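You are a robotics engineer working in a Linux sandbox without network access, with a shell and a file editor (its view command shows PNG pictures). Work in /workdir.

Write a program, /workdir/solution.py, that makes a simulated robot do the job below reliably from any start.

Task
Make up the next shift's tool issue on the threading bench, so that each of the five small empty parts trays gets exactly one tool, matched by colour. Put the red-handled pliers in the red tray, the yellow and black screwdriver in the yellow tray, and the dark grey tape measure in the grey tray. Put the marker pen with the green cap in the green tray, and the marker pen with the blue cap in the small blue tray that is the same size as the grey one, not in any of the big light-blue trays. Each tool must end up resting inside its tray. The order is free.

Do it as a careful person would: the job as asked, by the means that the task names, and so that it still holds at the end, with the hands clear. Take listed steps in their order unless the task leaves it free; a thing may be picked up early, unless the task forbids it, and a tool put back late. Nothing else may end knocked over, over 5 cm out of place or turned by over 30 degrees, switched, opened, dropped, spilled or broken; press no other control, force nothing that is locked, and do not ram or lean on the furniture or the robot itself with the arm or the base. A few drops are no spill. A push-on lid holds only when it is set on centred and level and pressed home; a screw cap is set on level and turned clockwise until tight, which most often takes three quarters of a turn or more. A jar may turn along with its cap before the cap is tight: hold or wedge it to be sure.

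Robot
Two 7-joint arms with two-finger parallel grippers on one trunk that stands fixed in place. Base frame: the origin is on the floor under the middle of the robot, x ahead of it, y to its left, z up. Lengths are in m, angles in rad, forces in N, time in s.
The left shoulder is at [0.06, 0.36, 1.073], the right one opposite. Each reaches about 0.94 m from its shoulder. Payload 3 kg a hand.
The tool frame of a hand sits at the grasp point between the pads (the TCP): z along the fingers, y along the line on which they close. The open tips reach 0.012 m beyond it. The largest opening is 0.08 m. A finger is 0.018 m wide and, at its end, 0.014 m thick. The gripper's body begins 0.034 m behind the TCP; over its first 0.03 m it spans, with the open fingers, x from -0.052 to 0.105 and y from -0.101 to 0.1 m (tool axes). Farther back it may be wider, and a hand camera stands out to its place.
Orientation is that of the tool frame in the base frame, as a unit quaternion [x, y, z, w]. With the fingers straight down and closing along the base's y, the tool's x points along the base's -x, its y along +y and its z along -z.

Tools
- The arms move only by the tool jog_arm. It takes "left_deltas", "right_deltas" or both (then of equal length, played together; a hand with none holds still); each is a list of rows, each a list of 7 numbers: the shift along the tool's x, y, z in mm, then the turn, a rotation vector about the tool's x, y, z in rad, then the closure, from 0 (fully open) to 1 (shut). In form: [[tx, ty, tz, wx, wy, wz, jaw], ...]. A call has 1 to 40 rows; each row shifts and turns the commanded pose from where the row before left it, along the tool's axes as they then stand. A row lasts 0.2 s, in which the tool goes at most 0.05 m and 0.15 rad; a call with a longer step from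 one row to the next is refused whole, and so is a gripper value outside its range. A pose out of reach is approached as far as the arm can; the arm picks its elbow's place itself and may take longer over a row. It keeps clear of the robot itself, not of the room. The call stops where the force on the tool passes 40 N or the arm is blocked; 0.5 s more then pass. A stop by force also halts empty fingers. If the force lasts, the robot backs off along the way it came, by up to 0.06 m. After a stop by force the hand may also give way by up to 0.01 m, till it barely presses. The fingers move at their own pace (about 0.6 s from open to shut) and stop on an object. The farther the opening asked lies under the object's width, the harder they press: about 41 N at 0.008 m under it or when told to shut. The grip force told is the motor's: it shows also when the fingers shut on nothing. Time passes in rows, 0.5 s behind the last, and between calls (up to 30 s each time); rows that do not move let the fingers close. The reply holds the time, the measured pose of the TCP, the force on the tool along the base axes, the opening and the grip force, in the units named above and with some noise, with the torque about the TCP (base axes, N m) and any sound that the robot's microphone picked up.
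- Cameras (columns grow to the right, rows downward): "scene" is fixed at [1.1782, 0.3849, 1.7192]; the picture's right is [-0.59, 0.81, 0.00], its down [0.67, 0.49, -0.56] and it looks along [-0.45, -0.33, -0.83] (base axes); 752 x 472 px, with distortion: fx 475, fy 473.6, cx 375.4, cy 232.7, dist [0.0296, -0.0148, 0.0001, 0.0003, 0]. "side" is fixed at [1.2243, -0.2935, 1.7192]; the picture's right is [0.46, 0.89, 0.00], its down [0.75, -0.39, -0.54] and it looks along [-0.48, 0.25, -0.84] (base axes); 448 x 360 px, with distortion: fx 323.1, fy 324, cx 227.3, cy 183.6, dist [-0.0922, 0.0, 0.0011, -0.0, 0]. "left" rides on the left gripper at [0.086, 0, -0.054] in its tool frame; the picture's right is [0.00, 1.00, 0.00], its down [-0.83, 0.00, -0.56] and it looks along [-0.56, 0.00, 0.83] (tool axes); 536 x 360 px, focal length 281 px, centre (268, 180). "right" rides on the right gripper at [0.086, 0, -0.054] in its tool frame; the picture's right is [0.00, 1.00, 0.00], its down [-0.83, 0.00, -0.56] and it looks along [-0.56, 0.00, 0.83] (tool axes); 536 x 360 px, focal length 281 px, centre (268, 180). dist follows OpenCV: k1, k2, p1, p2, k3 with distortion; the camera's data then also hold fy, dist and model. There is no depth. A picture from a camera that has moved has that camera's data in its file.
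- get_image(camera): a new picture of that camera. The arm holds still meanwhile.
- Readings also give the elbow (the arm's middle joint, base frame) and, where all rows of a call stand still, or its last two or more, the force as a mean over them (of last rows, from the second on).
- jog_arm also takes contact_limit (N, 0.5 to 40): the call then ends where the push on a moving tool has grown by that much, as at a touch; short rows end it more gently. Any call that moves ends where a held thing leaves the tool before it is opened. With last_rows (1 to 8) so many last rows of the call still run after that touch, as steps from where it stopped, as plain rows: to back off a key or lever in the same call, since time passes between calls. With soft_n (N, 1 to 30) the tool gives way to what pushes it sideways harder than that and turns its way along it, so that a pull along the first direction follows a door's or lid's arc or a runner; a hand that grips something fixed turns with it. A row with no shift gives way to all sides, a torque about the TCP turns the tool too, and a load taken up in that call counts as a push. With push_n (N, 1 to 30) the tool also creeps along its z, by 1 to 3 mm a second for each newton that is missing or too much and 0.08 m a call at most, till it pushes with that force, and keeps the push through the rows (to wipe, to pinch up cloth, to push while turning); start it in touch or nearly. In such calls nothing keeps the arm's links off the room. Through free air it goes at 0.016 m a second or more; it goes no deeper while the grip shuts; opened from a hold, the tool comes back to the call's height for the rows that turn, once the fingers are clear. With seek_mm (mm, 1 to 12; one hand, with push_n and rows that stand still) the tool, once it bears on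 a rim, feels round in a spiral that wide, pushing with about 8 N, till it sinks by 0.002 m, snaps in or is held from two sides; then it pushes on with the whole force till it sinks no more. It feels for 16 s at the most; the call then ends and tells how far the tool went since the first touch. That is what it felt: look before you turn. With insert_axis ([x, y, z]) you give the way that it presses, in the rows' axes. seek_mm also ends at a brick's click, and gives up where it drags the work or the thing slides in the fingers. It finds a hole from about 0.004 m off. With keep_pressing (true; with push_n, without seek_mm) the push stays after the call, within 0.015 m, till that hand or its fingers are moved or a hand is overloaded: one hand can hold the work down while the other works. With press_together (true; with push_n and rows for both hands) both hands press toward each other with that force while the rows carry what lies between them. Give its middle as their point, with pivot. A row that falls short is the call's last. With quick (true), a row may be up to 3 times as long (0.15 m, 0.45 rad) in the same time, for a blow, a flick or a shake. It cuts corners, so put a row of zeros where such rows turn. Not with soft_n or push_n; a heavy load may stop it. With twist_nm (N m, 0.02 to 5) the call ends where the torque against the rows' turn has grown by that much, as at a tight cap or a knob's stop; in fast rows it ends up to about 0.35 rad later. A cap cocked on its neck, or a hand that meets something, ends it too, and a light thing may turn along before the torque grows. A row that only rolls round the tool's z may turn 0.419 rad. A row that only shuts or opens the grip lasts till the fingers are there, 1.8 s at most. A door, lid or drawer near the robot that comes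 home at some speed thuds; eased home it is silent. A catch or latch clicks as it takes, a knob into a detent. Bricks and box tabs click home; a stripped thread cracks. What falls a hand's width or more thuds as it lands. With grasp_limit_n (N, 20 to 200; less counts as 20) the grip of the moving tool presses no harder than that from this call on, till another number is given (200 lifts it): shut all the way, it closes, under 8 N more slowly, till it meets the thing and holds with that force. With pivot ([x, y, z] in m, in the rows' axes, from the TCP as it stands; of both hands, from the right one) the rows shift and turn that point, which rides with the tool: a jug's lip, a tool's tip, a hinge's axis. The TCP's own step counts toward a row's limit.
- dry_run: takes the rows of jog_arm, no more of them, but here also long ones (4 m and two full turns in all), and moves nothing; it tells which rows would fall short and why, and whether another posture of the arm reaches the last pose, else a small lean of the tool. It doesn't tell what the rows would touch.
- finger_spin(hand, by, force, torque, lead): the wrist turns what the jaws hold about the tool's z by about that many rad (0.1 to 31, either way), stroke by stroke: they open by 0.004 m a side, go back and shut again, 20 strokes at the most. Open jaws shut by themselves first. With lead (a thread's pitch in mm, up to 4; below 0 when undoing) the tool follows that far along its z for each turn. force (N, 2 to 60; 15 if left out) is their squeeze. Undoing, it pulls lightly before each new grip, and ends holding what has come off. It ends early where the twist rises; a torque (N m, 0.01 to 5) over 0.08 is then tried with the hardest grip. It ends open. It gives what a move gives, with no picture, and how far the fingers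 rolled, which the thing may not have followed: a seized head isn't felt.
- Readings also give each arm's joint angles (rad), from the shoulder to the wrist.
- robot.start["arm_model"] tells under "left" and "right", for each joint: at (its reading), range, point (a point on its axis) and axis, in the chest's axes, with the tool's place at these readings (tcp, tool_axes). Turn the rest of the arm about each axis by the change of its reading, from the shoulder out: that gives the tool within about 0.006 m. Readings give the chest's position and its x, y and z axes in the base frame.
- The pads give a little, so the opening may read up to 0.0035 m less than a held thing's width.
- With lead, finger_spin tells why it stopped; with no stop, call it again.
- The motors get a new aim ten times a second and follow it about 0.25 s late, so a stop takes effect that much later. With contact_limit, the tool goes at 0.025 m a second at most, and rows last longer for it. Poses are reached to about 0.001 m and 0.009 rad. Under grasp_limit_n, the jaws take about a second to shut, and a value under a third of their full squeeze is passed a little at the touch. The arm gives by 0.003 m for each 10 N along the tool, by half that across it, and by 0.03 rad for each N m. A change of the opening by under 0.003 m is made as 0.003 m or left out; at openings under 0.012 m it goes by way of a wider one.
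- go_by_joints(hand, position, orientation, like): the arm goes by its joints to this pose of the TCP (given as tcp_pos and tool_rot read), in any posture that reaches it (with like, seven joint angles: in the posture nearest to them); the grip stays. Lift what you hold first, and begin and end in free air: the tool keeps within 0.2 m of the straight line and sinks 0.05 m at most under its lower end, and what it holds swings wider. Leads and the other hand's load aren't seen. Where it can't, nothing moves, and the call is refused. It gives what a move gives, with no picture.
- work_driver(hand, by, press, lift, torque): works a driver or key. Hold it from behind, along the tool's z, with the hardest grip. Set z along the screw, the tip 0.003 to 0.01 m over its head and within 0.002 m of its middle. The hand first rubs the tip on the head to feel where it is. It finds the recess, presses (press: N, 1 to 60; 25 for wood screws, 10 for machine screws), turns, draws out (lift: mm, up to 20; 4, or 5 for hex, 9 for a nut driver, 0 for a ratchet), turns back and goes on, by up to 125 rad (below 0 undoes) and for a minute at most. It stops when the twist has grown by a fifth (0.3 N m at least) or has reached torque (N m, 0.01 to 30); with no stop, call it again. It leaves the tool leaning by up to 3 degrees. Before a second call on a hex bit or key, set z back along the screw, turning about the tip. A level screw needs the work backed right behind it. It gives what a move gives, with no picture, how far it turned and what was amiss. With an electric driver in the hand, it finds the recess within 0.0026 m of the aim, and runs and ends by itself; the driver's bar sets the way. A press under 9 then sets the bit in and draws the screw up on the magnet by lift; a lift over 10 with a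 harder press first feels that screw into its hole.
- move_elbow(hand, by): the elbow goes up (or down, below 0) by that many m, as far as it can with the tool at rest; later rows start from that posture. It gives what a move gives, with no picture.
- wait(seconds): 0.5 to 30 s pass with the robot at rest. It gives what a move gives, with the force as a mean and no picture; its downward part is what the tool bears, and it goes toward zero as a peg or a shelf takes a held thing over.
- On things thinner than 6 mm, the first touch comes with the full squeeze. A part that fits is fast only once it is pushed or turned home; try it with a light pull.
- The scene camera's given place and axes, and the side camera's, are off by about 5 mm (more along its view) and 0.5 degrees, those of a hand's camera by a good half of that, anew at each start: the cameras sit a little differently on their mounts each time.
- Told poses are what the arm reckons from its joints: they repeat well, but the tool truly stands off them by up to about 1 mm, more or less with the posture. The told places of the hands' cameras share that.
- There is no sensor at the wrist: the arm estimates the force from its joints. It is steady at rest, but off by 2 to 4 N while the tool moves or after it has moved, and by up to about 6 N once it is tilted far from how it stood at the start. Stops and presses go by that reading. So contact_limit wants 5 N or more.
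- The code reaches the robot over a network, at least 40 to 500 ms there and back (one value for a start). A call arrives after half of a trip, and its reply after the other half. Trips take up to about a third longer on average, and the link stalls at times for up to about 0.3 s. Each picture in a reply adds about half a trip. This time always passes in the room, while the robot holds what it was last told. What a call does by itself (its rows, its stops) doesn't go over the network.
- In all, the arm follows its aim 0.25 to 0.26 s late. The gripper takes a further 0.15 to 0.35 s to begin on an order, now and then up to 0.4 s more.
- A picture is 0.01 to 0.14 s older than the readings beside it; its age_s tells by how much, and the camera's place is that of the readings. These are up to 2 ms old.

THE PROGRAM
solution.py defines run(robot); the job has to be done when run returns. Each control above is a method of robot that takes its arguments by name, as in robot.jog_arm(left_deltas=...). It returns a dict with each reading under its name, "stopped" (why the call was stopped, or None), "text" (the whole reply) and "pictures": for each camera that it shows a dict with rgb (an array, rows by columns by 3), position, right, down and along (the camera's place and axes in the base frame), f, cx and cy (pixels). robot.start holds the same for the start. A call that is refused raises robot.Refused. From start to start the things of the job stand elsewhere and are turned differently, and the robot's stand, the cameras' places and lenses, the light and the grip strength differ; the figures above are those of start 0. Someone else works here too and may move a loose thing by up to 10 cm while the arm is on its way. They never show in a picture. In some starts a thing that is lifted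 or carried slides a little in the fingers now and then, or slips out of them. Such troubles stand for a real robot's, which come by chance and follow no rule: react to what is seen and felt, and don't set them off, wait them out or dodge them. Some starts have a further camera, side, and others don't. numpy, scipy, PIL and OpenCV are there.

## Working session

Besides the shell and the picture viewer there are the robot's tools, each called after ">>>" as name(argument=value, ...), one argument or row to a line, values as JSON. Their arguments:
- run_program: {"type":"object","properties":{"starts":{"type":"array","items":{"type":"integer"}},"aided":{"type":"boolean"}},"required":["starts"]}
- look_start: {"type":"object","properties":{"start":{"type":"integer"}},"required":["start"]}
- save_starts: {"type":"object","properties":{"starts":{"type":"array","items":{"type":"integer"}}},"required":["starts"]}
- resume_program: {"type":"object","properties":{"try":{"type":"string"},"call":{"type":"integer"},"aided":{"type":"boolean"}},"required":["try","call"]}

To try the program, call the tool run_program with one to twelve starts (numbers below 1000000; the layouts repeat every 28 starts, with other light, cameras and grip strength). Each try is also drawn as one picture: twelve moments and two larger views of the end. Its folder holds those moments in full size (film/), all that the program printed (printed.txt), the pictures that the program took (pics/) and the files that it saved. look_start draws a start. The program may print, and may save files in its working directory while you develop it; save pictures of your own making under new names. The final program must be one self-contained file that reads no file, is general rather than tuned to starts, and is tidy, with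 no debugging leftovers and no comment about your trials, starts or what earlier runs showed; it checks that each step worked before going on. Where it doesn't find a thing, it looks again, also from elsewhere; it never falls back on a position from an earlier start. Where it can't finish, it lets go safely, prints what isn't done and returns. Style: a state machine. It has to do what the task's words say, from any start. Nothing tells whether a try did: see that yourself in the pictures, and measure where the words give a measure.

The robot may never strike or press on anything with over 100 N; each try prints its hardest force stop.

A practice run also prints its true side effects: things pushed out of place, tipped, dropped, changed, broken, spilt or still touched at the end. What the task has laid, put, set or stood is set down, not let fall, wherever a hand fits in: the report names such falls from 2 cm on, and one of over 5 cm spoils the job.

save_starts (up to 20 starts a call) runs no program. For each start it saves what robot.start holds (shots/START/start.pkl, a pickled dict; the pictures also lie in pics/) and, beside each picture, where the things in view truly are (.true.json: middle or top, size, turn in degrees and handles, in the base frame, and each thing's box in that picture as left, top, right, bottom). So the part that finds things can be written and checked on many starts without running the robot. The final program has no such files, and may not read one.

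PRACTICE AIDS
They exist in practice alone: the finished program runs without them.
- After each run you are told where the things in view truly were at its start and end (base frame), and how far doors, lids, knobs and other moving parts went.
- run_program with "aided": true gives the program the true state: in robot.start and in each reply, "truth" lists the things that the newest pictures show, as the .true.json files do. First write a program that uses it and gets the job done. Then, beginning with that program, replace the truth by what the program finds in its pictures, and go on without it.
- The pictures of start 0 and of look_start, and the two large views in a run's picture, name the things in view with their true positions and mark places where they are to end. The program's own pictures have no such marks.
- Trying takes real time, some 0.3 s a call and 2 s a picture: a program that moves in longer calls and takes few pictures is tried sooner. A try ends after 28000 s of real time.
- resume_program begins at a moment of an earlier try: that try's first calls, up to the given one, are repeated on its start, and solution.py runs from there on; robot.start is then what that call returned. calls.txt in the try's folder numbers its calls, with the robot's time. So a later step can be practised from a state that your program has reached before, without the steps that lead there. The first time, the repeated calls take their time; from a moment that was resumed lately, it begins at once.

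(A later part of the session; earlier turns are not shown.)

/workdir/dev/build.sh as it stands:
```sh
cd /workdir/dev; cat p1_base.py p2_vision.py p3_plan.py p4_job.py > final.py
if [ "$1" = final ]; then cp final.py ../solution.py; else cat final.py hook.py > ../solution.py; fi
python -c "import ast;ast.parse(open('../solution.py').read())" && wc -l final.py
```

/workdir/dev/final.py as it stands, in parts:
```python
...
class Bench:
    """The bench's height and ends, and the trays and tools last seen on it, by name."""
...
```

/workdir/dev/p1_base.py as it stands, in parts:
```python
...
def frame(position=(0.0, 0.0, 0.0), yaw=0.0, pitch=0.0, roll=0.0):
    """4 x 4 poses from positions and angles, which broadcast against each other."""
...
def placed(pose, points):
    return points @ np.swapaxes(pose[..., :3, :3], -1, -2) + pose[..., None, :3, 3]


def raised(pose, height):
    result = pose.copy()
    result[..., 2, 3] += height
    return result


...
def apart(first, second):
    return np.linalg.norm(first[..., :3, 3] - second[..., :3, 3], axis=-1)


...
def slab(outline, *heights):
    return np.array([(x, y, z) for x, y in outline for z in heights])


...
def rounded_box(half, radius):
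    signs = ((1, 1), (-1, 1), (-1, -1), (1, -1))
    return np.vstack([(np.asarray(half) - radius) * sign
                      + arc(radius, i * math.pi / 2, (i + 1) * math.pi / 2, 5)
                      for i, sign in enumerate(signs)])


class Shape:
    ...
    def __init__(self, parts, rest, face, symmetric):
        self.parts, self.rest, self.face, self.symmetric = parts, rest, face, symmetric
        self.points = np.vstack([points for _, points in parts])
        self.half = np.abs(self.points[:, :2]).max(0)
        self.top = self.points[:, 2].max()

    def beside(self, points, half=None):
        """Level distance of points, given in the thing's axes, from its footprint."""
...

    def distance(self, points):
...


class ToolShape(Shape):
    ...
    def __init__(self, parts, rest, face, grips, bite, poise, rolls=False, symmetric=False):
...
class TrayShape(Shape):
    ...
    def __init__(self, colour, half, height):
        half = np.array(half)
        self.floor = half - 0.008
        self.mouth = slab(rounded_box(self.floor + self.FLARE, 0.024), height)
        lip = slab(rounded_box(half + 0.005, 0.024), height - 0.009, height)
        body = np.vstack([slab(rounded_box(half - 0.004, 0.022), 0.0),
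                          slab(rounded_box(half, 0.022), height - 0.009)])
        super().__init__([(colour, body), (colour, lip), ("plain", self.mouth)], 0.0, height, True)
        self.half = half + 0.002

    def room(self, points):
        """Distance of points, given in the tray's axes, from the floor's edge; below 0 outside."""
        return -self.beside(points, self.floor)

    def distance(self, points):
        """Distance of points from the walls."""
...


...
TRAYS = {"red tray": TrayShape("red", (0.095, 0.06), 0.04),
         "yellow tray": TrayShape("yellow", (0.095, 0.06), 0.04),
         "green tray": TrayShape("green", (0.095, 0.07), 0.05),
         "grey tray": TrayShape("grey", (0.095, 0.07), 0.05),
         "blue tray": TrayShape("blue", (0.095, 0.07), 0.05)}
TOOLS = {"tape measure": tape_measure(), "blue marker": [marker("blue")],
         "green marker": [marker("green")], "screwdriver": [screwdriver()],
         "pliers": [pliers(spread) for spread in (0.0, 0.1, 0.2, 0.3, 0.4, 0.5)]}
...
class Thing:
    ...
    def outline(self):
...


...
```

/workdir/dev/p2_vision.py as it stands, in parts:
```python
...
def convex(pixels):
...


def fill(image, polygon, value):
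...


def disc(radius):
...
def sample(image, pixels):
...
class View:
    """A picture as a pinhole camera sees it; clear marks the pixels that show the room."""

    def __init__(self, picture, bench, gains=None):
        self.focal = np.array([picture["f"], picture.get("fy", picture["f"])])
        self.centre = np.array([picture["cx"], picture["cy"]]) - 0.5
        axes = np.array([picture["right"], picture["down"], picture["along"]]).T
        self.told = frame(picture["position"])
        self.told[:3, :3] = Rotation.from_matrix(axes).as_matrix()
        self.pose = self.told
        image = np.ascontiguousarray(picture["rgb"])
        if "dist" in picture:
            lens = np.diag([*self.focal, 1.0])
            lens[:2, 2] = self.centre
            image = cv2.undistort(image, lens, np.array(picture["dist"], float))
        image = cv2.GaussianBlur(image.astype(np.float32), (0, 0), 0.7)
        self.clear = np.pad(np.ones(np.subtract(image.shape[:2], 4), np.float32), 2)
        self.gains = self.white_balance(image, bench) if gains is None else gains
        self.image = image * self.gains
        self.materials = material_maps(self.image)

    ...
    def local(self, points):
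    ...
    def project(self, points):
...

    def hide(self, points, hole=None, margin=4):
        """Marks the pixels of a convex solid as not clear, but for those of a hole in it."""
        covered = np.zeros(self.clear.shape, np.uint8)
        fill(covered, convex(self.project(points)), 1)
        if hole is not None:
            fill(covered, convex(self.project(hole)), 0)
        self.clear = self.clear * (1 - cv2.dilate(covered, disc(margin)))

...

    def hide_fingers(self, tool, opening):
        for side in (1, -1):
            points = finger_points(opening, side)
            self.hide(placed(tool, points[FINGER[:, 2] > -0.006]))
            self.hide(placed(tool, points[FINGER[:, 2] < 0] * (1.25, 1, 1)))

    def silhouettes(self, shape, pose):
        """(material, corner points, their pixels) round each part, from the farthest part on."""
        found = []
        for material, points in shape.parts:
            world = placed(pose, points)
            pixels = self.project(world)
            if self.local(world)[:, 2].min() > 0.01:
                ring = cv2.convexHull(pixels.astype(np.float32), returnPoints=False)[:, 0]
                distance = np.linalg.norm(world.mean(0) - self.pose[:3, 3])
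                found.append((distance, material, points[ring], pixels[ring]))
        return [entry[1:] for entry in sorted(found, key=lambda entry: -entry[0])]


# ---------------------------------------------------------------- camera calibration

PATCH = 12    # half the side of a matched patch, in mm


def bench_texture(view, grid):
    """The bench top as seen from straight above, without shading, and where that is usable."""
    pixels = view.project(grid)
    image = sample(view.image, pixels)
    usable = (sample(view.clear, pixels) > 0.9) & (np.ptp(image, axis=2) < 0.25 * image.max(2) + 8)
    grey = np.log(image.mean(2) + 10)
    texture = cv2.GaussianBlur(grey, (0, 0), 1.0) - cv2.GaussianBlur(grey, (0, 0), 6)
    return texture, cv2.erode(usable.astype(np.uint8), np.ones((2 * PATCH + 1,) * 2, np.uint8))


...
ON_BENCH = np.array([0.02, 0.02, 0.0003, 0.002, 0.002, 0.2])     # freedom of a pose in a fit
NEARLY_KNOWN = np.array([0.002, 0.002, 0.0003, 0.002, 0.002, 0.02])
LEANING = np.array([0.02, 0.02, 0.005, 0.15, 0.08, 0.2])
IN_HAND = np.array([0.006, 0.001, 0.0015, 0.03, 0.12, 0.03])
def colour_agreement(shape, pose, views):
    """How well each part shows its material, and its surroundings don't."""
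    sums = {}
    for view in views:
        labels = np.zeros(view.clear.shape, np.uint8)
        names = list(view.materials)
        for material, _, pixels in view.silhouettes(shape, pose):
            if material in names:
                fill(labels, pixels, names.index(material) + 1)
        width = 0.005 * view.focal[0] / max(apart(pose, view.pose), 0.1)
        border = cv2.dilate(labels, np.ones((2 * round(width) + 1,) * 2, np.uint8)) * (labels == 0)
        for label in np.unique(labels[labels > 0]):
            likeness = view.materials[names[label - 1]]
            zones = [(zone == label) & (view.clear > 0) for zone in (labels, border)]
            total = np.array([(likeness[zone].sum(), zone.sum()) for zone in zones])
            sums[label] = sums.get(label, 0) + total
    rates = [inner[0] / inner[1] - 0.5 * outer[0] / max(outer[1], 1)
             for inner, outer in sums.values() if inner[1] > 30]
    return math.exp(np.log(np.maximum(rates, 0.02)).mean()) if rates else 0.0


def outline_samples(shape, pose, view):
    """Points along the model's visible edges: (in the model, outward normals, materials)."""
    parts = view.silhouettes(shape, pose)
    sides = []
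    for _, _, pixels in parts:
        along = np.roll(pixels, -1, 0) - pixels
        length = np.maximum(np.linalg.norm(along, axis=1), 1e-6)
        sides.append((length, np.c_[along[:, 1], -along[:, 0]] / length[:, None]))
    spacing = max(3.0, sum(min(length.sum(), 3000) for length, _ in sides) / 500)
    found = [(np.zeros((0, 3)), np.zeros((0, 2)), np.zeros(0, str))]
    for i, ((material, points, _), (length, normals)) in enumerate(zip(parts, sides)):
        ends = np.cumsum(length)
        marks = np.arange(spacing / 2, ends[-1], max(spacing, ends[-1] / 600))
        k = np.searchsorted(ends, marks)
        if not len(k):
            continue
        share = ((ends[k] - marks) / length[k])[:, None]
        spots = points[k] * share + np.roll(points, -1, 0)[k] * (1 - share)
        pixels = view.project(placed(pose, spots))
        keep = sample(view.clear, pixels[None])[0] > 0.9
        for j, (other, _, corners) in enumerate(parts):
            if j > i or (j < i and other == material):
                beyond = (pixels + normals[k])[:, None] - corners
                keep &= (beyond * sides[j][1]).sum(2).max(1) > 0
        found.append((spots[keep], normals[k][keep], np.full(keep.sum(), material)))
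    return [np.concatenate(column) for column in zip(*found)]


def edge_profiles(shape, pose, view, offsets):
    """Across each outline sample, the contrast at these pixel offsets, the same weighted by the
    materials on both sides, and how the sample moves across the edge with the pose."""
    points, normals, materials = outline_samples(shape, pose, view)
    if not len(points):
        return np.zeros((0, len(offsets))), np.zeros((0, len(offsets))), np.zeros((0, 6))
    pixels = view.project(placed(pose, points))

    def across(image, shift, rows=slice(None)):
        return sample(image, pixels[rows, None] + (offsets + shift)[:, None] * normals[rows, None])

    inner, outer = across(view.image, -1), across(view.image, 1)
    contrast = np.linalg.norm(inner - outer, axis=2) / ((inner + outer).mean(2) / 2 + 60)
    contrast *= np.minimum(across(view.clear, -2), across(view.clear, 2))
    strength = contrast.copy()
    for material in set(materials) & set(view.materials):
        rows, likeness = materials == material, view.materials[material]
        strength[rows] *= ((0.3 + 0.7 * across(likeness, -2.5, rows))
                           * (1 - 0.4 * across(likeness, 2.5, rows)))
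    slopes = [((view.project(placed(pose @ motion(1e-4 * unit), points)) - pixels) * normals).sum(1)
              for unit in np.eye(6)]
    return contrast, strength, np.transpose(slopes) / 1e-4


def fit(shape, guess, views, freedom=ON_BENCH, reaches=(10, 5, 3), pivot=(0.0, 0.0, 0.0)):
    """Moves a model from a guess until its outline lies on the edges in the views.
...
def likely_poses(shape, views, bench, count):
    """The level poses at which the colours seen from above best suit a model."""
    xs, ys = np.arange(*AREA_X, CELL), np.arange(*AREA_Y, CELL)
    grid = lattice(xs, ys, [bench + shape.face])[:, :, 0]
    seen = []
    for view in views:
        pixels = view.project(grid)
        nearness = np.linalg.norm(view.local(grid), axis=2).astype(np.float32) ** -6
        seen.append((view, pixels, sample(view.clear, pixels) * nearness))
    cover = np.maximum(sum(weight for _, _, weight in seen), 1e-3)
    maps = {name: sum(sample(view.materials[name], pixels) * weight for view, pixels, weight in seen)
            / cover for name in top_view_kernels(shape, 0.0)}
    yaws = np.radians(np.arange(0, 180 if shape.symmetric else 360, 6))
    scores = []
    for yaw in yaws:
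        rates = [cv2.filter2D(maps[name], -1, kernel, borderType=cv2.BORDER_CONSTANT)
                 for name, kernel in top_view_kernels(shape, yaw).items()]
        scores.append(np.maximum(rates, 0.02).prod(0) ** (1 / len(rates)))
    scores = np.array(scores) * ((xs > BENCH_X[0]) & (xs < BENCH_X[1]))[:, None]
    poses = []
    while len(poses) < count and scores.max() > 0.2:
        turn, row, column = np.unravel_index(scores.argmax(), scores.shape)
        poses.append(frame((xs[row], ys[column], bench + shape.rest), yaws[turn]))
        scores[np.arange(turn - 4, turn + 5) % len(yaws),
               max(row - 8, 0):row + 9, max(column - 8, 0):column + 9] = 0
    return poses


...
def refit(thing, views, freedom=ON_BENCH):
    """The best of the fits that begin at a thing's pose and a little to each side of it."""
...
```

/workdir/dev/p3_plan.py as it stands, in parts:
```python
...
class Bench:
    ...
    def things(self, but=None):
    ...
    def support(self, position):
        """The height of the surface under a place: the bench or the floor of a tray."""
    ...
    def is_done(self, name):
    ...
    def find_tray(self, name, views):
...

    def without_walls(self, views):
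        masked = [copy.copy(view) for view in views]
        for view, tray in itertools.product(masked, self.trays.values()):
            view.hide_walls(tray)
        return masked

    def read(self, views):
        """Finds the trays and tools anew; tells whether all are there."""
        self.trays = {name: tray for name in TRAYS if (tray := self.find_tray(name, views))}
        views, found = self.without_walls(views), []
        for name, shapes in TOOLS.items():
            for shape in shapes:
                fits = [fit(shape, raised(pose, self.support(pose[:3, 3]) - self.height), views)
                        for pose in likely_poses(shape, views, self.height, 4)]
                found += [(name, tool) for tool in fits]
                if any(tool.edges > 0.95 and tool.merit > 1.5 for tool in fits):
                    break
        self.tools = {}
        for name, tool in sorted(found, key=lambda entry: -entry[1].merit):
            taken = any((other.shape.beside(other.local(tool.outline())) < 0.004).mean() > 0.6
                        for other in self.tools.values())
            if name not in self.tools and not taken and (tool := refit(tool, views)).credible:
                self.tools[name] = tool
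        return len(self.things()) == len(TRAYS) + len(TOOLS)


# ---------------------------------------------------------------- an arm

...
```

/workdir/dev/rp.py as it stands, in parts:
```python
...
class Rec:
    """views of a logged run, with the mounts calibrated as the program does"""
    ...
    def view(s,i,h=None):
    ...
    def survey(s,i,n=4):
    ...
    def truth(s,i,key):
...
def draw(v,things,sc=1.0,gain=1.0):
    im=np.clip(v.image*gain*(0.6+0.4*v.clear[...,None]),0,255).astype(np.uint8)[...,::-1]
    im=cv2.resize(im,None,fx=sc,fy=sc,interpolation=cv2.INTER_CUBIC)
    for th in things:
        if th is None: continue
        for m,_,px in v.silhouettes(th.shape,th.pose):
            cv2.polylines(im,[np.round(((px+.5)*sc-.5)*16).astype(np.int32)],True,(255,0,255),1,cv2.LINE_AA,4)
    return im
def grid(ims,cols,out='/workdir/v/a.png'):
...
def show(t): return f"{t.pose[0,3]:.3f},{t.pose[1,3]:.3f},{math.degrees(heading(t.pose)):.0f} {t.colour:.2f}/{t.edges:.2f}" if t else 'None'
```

```bash
cd /workdir/dev && python - <<'E'
def sub(f,a,b,n=1):
    s=open(f).read(); assert s.count(a)>=1,(f,a); assert n!=1 or s.count(a)==1,(f,a,s.count(a)); open(f,'w').write(s.replace(a,b))
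sub('p2_vision.py','LEANING = np.array([0.02, 0.02, 0.005, 0.15, 0.08, 0.2])','PROPPED = np.array([0.02, 0.02, 0.01, 0.3, 0.2, 0.2])')
s=open('p3_plan.py').read()
a=s.index('    def read(self, views):'); b=s.index('# ---------------------------------------------------------------- an arm')
s=s[:a]+'''    def level_fits(self, name, views):
        """Fits of a tool as lying flat on the bench or in a tray."""
        fits = []
        for shape in TOOLS[name]:
            fits += [fit(shape, raised(pose, self.support(pose[:3, 3]) - self.height), views)
                     for pose in likely_poses(shape, views, self.height, 4)]
            if any(tool.edges > 0.95 and tool.merit > 1.5 and self.has_room(tool) for tool in fits):
                break
        return fits

    def propped_fits(self, name, views):
        """Fits of a tool as lying on a rim or on another tool."""
        shape = TOOLS[name][0]
        return [fit(shape, pose @ frame(pitch=pitch), views, PROPPED, (12, 8, 5, 3))
                for height, pitches in ((0.02, (-0.3, 0.0, 0.3)), (0.045, (-0.5, 0.0, 0.5)))
                for pose in likely_poses(shape, views, self.height + height, 3) for pitch in pitches]

    def has_room(self, tool):
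        """Whether a tool can lie there: not through a wall, the bench or a tool found before."""
        spine = placed(tool.pose, np.outer(np.linspace(-0.9, 0.9, 40), (tool.shape.half[0], 0, 0)))
        return (spine[:, 2].min() > self.height - 0.002
                and all(tray.shape.distance(tray.local(spine)).min() > -0.001
                        for tray in self.trays.values())
                and all((other.shape.beside(other.local(tool.outline())) < 0.004).mean() < 0.6
                        for other in self.tools.values()))

    def read(self, views):
        """Finds the trays and tools anew; tells whether all are there."""
        self.trays = {name: tray for name in TRAYS if (tray := self.find_tray(name, views))}
        self.tools, views = {}, self.without_walls(views)
        for search, freedom in ((self.level_fits, ON_BENCH), (self.propped_fits, PROPPED)):
            found = [(name, tool) for name in TOOLS if name not in self.tools
                     for tool in search(name, views)]
            for name, tool in sorted(found, key=lambda entry: -entry[1].merit):
                if name not in self.tools and tool.merit > 1.0 and self.has_room(tool):
                    tool = refit(tool, views, freedom)
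                    if tool.credible and self.has_room(tool):
                        self.tools[name] = tool
        return len(self.things()) == len(TRAYS) + len(TOOLS)


'''+s[b:]
open('p3_plan.py','w').write(s)
E
sh build.sh; cat > d5.py <<'E'
from rp import *
ims=[]
for a in sys.argv[1:]:
    d,c,n=a.split(':'); R=Rec(d); c=int(c); t0=time.time(); b,vs=R.survey(c,int(n)); print(a,f'{time.time()-t0:.0f}s')
    for name,t in b.tools.items():
        T=R.truth(c,{'tape measure':'tape','screwdriver':'screw','pliers':'pliers'}.get(name,'marker')); T=min(T,key=lambda x:np.linalg.norm(x['centre']-t.pose[:3,3]))
        print('  ',name,show(t),f'z{t.pose[2,3]:.3f} pitch {-math.degrees(math.asin(t.pose[2,0])):.0f} roll {math.degrees(math.asin(t.pose[2,1])):.0f}','done' if b.is_done(name) else '','| true',T['centre'],T['yaw'],T['tilt'])
        if t.pose[2,3]>R.height+t.shape.rest+.007:
            for v in sorted(vs,key=lambda v:np.linalg.norm(v.project(t.pose[:3,3])-v.centre))[:2]:
                u=(v.project(t.pose[:3,3])*2.5).astype(int); im=cv2.copyMakeBorder(draw(v,[t],2.5),200,200,200,200,0); ims.append(im[u[1]:u[1]+400,u[0]:u[0]+400])
if ims: grid(ims,4)
E
python d5.py 014_start5:200:12 014_start101:184:12 014_start108:171:12 014_start107:60:4 014_start105:58:4
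```

```text
1310 final.py
014_start5:200:12 20s
   green marker 0.869,0.068,-1 0.63/1.00 z0.763 pitch 0 roll 0 done | true [0.87, 0.068, 0.763] 0.0 0
   tape measure 0.856,0.215,-1 0.59/0.99 z0.787 pitch 0 roll 0 done | true [0.856, 0.215, 0.787] 0.0 1
   pliers 0.868,-0.381,31 0.54/0.92 z0.762 pitch 0 roll 0  | true [0.864, -0.378, 0.777] 40.0 12
014_start101:184:12 21s
   blue marker 0.906,0.417,-114 0.67/0.98 z0.763 pitch 0 roll 0 done | true [0.904, 0.416, 0.762] -114.0 54
   green marker 0.899,0.046,-18 0.61/0.99 z0.763 pitch 0 roll 0 done | true [0.899, 0.043, 0.763] -20.0 0
   screwdriver 0.931,-0.105,16 0.52/0.94 z0.765 pitch 0 roll 0 done | true [0.934, -0.107, 0.765] 15.0 22
014_start108:171:12 20s
   blue marker 0.818,0.421,63 0.66/0.99 z0.763 pitch -0 roll 0 done | true [0.821, 0.421, 0.763] 63.0 0
   green marker 0.869,0.008,157 0.66/0.98 z0.763 pitch 0 roll 0 done | true [0.869, 0.009, 0.762] 157.0 54
   tape measure 0.841,0.171,3 0.59/0.99 z0.787 pitch 0 roll 0 done | true [0.841, 0.17, 0.787] 1.0 1
   screwdriver 0.855,-0.171,-19 0.60/0.98 z0.765 pitch 0 roll -0 done | true [0.857, -0.172, 0.765] -18.0 0
014_start107:60:4 5s
   green marker 0.633,-0.056,101 0.84/1.00 z0.759 pitch 0 roll -0  | true [0.634, -0.056, 0.759] 102.0 0
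   pliers 0.682,-0.330,-119 0.65/1.00 z0.758 pitch -0 roll 0  | true [0.676, -0.324, 0.758] -119.0 1
   blue marker 0.852,0.477,61 0.66/0.98 z0.763 pitch -0 roll 0 done | true [0.852, 0.476, 0.763] 62.0 0
   screwdriver 0.672,-0.189,170 0.60/1.00 z0.760 pitch 0 roll 0  | true [0.671, -0.189, 0.761] 170.0 0
   tape measure 0.829,0.221,-4 0.57/1.00 z0.787 pitch 0 roll 0 done | true [0.829, 0.22, 0.787] -6.0 1
014_start105:58:4 4s
   green marker 0.750,-0.115,83 0.87/1.00 z0.759 pitch -0 roll -0  | true [0.751, -0.115, 0.759] 84.0 0
   pliers 0.710,-0.548,83 0.64/1.00 z0.758 pitch -0 roll -0  | true [0.717, -0.551, 0.758] 83.0 1
   blue marker 0.904,0.424,20 0.66/0.98 z0.763 pitch -0 roll -0 done | true [0.904, 0.422, 0.763] 21.0 0
   screwdriver 0.640,-0.280,74 0.61/1.00 z0.761 pitch 0 roll -0  | true [0.64, -0.278, 0.761] 74.0 0
   tape measure 0.844,0.234,6 0.54/1.00 z0.787 pitch 0 roll 0 done | true [0.843, 0.232, 0.787] -178.0 1
```

```bash
cd /workdir/dev && cat > d6.py <<'E'
from rp import *
ims=[]
for a in sys.argv[1:]:
    d,c,n,name=a.split(':'); name={'p':'pliers','b':'blue marker','g':'green marker','s':'screwdriver','t':'tape measure'}[name]; R=Rec(d); c=int(c)
    vs=[R.view(j) for j in [j for j in R.pics if j<=c][-int(n):]]; b=Bench(); b.height=R.height; b.trays={k:t for k in TRAYS if (t:=b.find_tray(k,vs))}; vs=b.without_walls(vs)
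    fs=sorted(b.level_fits(name,vs)+b.propped_fits(name,vs),key=lambda t:-t.merit); print(a)
    for t in fs[:4]: print('  ',show(t),f'z{t.pose[2,3]:.3f} pitch {-math.degrees(math.asin(t.pose[2,0])):.0f} roll {math.degrees(math.asin(t.pose[2,1])):.0f}',b.has_room(t))
    t=fs[0]
    for v in sorted(vs,key=lambda v:np.linalg.norm(v.project(t.pose[:3,3])-v.centre))[:4]:
        u=(v.project(t.pose[:3,3])*2.5).astype(int); im=cv2.copyMakeBorder(draw(v,[t],2.5),200,200,200,200,0); ims.append(im[u[1]:u[1]+400,u[0]:u[0]+400])
grid(ims,4)
E
python d6.py 014_start5:200:12:b 014_start5:200:12:p 014_start101:184:12:p 014_start108:171:12:p
```

```text
014_start5:200:12:b
   0.849,0.459,174 0.55/0.70 z0.763 pitch 3 roll 1 True
   0.850,0.459,173 0.55/0.69 z0.762 pitch 1 roll 6 True
   1.022,0.394,91 0.55/0.69 z0.780 pitch 12 roll -9 True
   1.024,0.396,100 0.53/0.70 z0.778 pitch -0 roll -2 True
014_start5:200:12:p
   0.861,-0.371,41 0.60/0.99 z0.779 pitch -12 roll 2 True
   0.860,-0.371,39 0.60/0.98 z0.779 pitch -9 roll 3 True
   0.860,-0.373,35 0.59/0.94 z0.778 pitch -3 roll 4 True
   0.868,-0.381,31 0.54/0.92 z0.762 pitch 0 roll 0 True
014_start101:184:12:p
   0.808,-0.296,179 0.49/0.65 z0.762 pitch 0 roll -0 False
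   0.803,-0.283,-177 0.49/0.62 z0.762 pitch -0 roll -0 False
   0.806,-0.283,-174 0.49/0.60 z0.762 pitch -0 roll 0 False
   0.808,-0.224,-175 0.49/0.55 z0.762 pitch -0 roll 0 False
014_start108:171:12:p
   0.919,-0.452,-88 0.64/0.56 z0.806 pitch 7 roll -10 True
   0.929,-0.485,-88 0.63/0.55 z0.758 pitch -0 roll -0 False
   0.928,-0.466,-91 0.61/0.50 z0.780 pitch -3 roll -3 False
   0.918,-0.464,-87 0.58/0.53 z0.801 pitch -35 roll -14 TrueTraceback (most recent call last):
  File "/workdir/dev/d6.py", line 11, in <module>
    grid(ims,4)
    ~~~~^^^^^^^
  File "/workdir/dev/rp.py", line 40, in grid
    ims=[cv2.resize(i,ims[0].shape[1::-1]) for i in ims]
         ~~~~~~~~~~^^^^^^^^^^^^^^^^^^^^^^^
cv2.error: OpenCV(4.12.0) /io/opencv/modules/imgproc/src/resize.cpp:4208: error: (-215:Assertion failed) !ssize.empty() in function 'resize'
```

```bash
cd /workdir/dev && python - <<'E'
s=open('d6.py').read()
s=s.replace("    t=fs[0]\n","    t=fs[0]; T=min(R.truth(c,{'tape measure':'tape','screwdriver':'screw','pliers':'pliers'}.get(name,'marker')),key=lambda x:np.linalg.norm(x['centre']-t.pose[:3,3])); C=np.array(T['centre']); print('   true',T['centre'],T['yaw'],T['tilt'])\n").replace("v.project(t.pose[:3,3])","v.project(C)").replace("u=(v.project(C)*2.5).astype(int)","u=np.clip(v.project(C)*2.5,0,(1340,900)).astype(int)")
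open('d6.py','w').write(s)
E
python d6.py 014_start5:200:12:b 014_start5:200:12:p 014_start101:184:12:p 014_start108:171:12:p | grep true
```

```text
   true [0.849, 0.46, 0.759] 173.0 0
   true [0.864, -0.378, 0.777] 40.0 12
   true [0.887, -0.27, 0.777] -1.0 12
   true [0.909, -0.407, 0.799] 122.0 120
```

View /workdir/v/a.png

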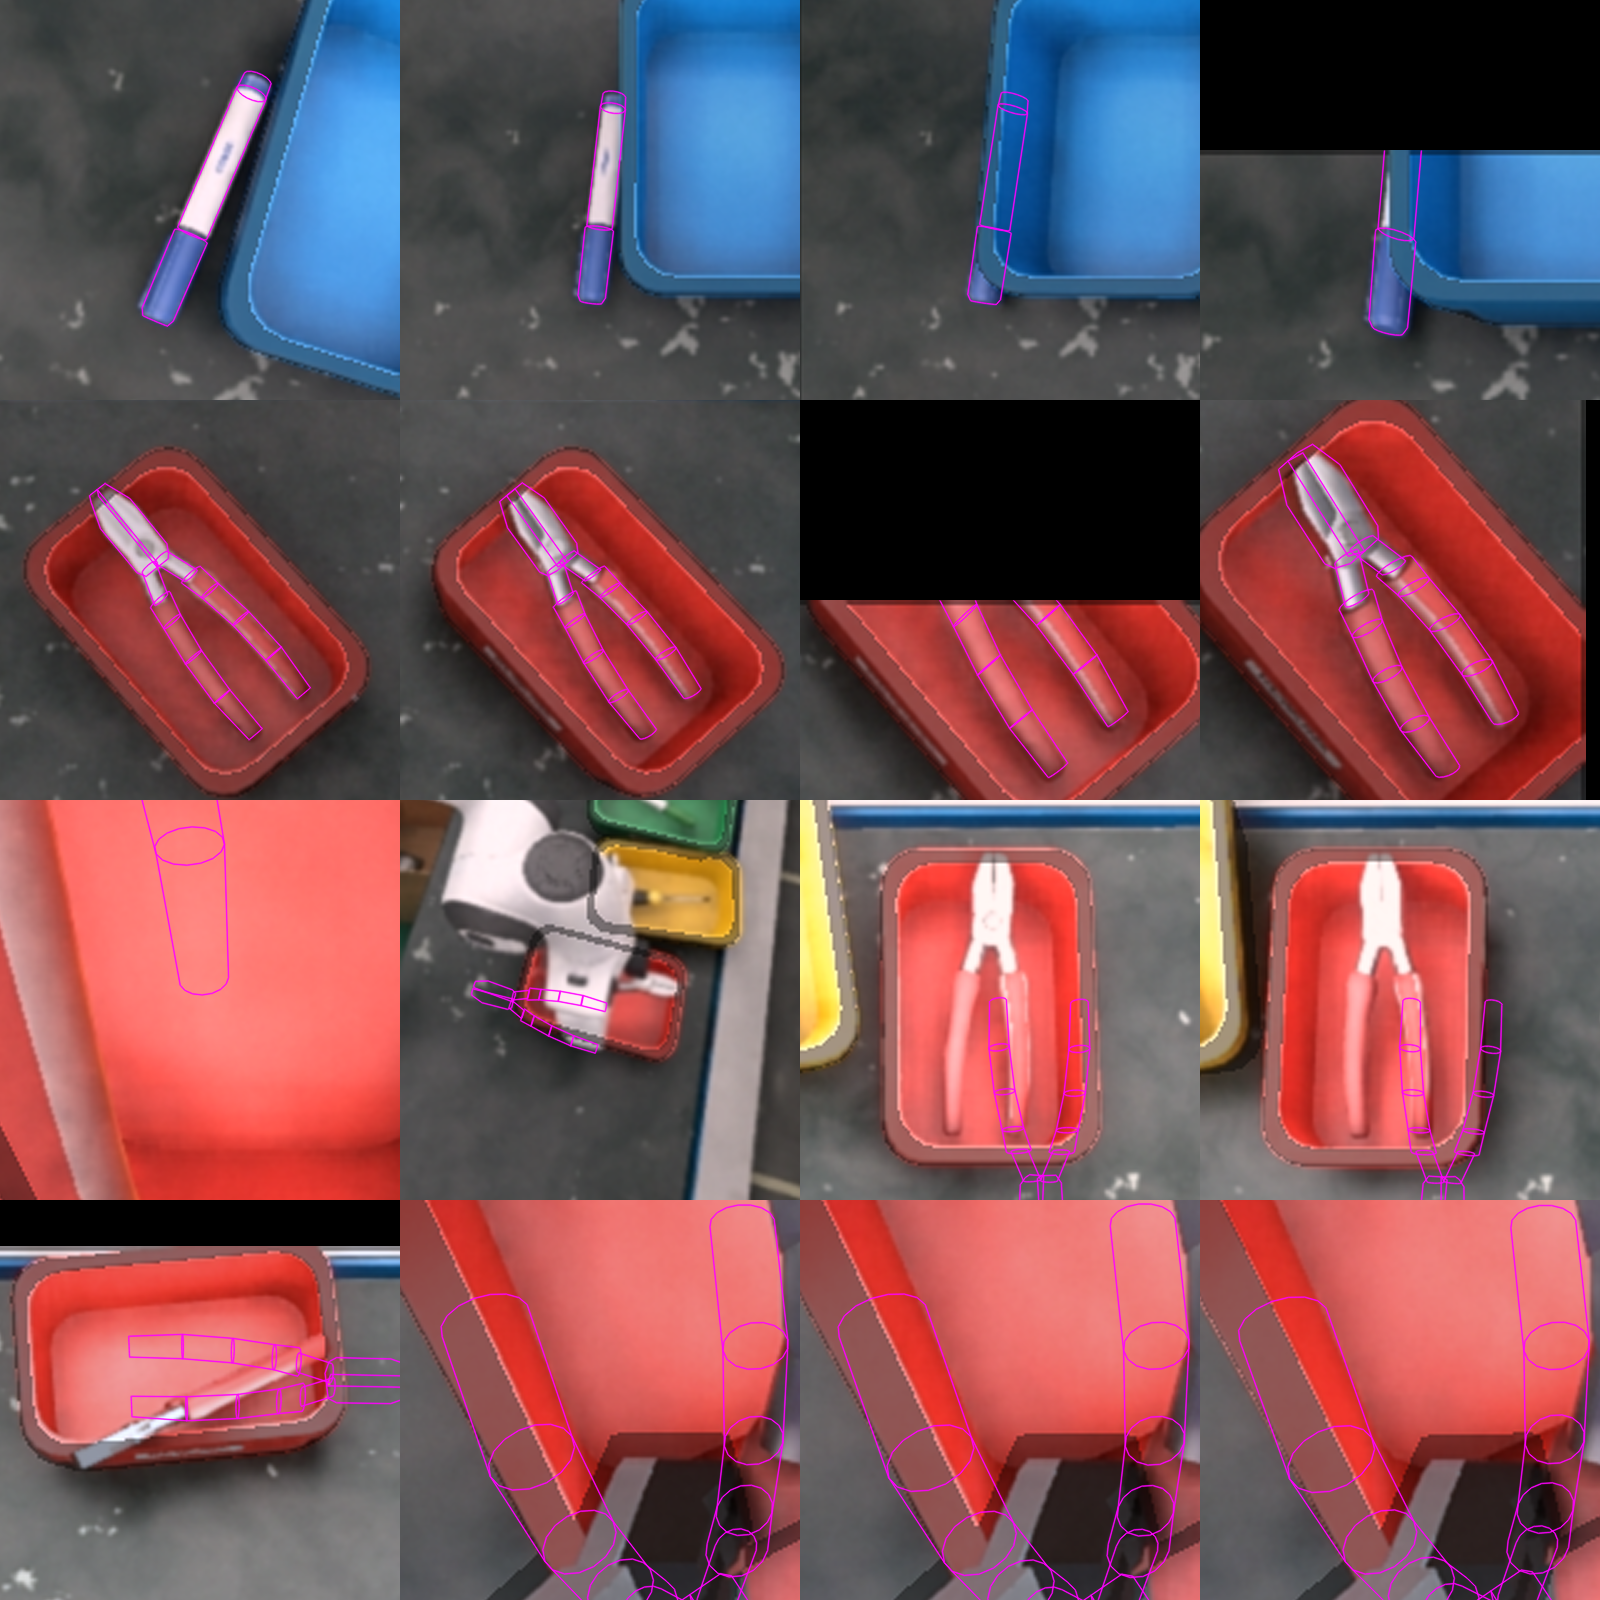

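```bash
cd /workdir/dev && cat > ed.py <<'E'
def sub(f,a,b,n=1):
    s=open(f).read(); assert s.count(a)>=1,(f,a); assert n!=1 or s.count(a)==1,(f,a,s.count(a)); open(f,'w').write(s.replace(a,b))
def between(f,a,b,new):
    s=open(f).read(); i=s.index(a); j=s.index(b,i) if b else len(s); open(f,'w').write(s[:i]+new+s[j:])
E
python - <<'E'
from ed import *
f='p2_vision.py'
sub(f,'''    """A picture as a pinhole camera sees it; clear marks the pixels that show the room."""''','''    """A picture as a pinhole camera sees it.

    clear marks the pixels that show the room, walls the height at which they meet a tray's wall.
    """''')
sub(f,'''        self.gains = self.white_balance''','''        self.walls = np.zeros_like(self.clear)
        self.gains = self.white_balance''')
between(f,'    def hide(self','    def hide_fingers','''    def shows(self, pixels, heights):
        """Whether these pixels can show something that lies at these heights."""
        return (sample(self.clear, pixels) > 0.9) & (sample(self.walls, pixels) < heights)

    def hide(self, points):
        """Marks the pixels of a convex solid as not clear."""
        covered = np.zeros(self.clear.shape, np.uint8)
        fill(covered, convex(self.project(points)), 1)
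        self.clear = self.clear * (1 - cv2.dilate(covered, disc(4)))

    def add_walls(self, tray):
        for height, *sides in tray.shape.sections:
            sides = [placed(tray.pose, side) for side in sides]
            if self.local(sides[0])[:, 2].min() > 0.01:
                ring = np.zeros_like(self.walls)
                for side, value in zip(sides, (tray.pose[2, 3] + height, 0)):
                    fill(ring, convex(self.project(side)), value)
                self.walls = np.maximum(self.walls, ring)

''')
sub(f,'''    usable = (sample(view.clear, pixels) > 0.9) & (np.ptp(image, axis=2) < 0.25 * image.max(2) + 8)''','''    usable = view.shows(pixels, grid[..., 2]) & (np.ptp(image, axis=2) < 0.25 * image.max(2) + 8)''')
between(f,'        labels = np.zeros(view.clear.shape, np.uint8)\n','    rates = [inner','''        labels, heights = np.zeros(view.clear.shape, np.uint8), np.zeros_like(view.walls)
        names = list(view.materials)
        for material, points, pixels in view.silhouettes(shape, pose):
            if material in names:
                fill(labels, pixels, names.index(material) + 1)
                fill(heights, pixels, placed(pose, points)[:, 2].mean() + 0.004)
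        width = 0.005 * view.focal[0] / max(apart(pose, view.pose), 0.1)
        margin = np.ones((2 * round(width) + 1,) * 2, np.uint8)
        border = cv2.dilate(labels, margin) * (labels == 0)
        shown = (view.clear > 0) & (view.walls < cv2.dilate(heights, margin))
        for label in np.unique(labels[labels > 0]):
            likeness = view.materials[names[label - 1]]
            zones = [(zone == label) & shown for zone in (labels, border)]
            total = np.array([(likeness[zone].sum(), zone.sum()) for zone in zones])
            sums[label] = sums.get(label, 0) + total
''')
sub(f,'''        pixels = view.project(placed(pose, spots))
        keep = sample(view.clear, pixels[None])[0] > 0.9
''','''        world = placed(pose, spots)
        pixels = view.project(world)
        keep = view.shows(pixels[None], world[:, 2] + 0.004)[0]
''')
between(f,'''    pixels = view.project(placed(pose, points))

    def across''','    slopes = [((view','''    world = placed(pose, points)
    pixels = view.project(world)

    def across(shift):
        return pixels[:, None] + (offsets + shift)[:, None] * normals[:, None]

    inner, outer = sample(view.image, across(-1)), sample(view.image, across(1))
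    contrast = np.linalg.norm(inner - outer, axis=2) / ((inner + outer).mean(2) / 2 + 60)
    for shift in (-2, 2):
        contrast *= view.shows(across(shift), world[:, 2:] + 0.008)
    strength = contrast.copy()
    for material in set(materials) & set(view.materials):
        rows, likeness = materials == material, view.materials[material]
        strength[rows] *= ((0.3 + 0.7 * sample(likeness, across(-2.5)[rows]))
                           * (1 - 0.4 * sample(likeness, across(2.5)[rows])))
''')
sub(f,'sample(view.clear, pixels) * nearness','view.shows(pixels, grid[..., 2] + 0.004) * nearness')
f='p1_base.py'
between(f,'        self.mouth = slab(','    def room(self','''        mouth = slab(rounded_box(self.floor + self.FLARE, 0.024), height)
        lip = slab(rounded_box(half + 0.005, 0.024), height - 0.009, height)
        body = np.vstack([slab(rounded_box(half - 0.004, 0.022), 0.0),
                          slab(rounded_box(half, 0.022), height - 0.009)])
        super().__init__([(colour, body), (colour, lip), ("plain", mouth)], 0.0, height, True)
        self.half = half + 0.002
        self.sections = [    # through the walls: height, outer side, inner side
            (z, slab(rounded_box(half + (0.005 if z > height - 0.01 else -0.001), 0.024), z),
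             slab(rounded_box(self.floor + self.FLARE * z / height, 0.024), z))
            for z in np.arange(height, 0.006, -0.003)]

''')
f='p3_plan.py'
between(f,'    def without_walls','    def level_fits','''    def with_walls(self, views):
        """Copies of the views that know what the trays' walls hide."""
        views = [copy.copy(view) for view in views]
        for view, tray in itertools.product(views, self.trays.values()):
            view.add_walls(tray)
        return views

''')
between(f,'    def level_fits','# ---------------------------------------------------------------- an arm','''    def has_room(self, tool):
        """Whether a tool can lie there: not through a wall, the bench or a tool found before."""
        spine = placed(tool.pose, np.outer(np.linspace(-0.9, 0.9, 40), (tool.shape.half[0], 0, 0)))
        return (spine[:, 2].min() > self.height - 0.002
                and all(tray.shape.distance(tray.local(spine)).min() > -0.001
                        for tray in self.trays.values())
                and all((other.shape.beside(other.local(tool.outline())) < 0.004).mean() < 0.6
                        for other in self.tools.values()))

    def best_fits(self, fits, views, freedom):
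        """The best few of these fits that are possible, each refined."""
        fits = sorted(filter(self.has_room, fits), key=lambda tool: -tool.merit)[:2]
        fits = [refit(tool, views, freedom) for tool in fits if tool.merit > 1.0]
        return [tool for tool in fits if tool.credible and self.has_room(tool)]

    def candidates(self, name, views):
        """Where a tool may be: flat on the bench or in a tray, or else propped on something."""
        level = []
        for shape in TOOLS[name]:
            fits = [fit(shape, raised(pose, self.support(pose[:3, 3]) - self.height), views)
                    for pose in likely_poses(shape, views, self.height, 4)]
            level += self.best_fits(fits, views, ON_BENCH)
            if any(tool.edges > 0.96 and tool.merit > 1.5 for tool in level):
                return level
        shape = TOOLS[name][0]
        fits = [fit(shape, pose @ frame(pitch=pitch), views, PROPPED, (12, 8, 5, 3))
                for height, slope in ((0.02, 0.3), (0.045, 0.5))
                for pose in likely_poses(shape, views, self.height + height, 3)
                for pitch in (-slope, 0.0, slope)]
        least = max([tool.merit + 0.05 for tool in level], default=0)
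        return level + [tool for tool in self.best_fits(fits, views, PROPPED) if tool.merit > least]

    def read(self, views):
        """Finds the trays and tools anew; tells whether all are there."""
        self.trays = {name: tray for name in TRAYS if (tray := self.find_tray(name, views))}
        self.tools, views = {}, self.with_walls(views)
        found = [(name, tool) for name in TOOLS for tool in self.candidates(name, views)]
        for name, tool in sorted(found, key=lambda entry: -entry[1].merit):
            if name not in self.tools and self.has_room(tool):
                self.tools[name] = tool
        return len(self.things()) == len(TRAYS) + len(TOOLS)


''')
sub('p4_job.py','without_walls','with_walls')
sub('rp.py',"(0.6+0.4*v.clear[...,None])","(0.6+0.4*v.clear[...,None])")
E
sh build.sh; python d5.py 014_start5:204:12 014_start5:204:4 014_start101:188:12 014_start108:175:12 014_start107:60:4 | grep -v done; grep -c . /dev/null
```

```text
1335 final.py
014_start5:204:12 19s
   blue marker 0.851,0.459,173 0.87/0.97 z0.759 pitch -0 roll 0  | true [0.849, 0.46, 0.759] 173.0 0
014_start5:204:4 10s
   blue marker 0.851,0.458,173 0.90/0.99 z0.759 pitch 0 roll 0  | true [0.849, 0.46, 0.759] 173.0 0
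   pliers 0.859,-0.371,40 0.64/0.99 z0.779 pitch -9 roll 2  | true [0.864, -0.378, 0.777] 40.0 12
014_start101:188:12 23s
014_start108:175:12 21s
014_start107:60:4 5s
   green marker 0.633,-0.056,101 0.84/1.00 z0.759 pitch 0 roll -0  | true [0.634, -0.056, 0.759] 102.0 0
   pliers 0.682,-0.330,-119 0.65/1.00 z0.758 pitch -0 roll 0  | true [0.676, -0.324, 0.758] -119.0 1
   screwdriver 0.672,-0.189,170 0.60/1.00 z0.760 pitch 0 roll 0  | true [0.671, -0.189, 0.761] 170.0 0
0
```

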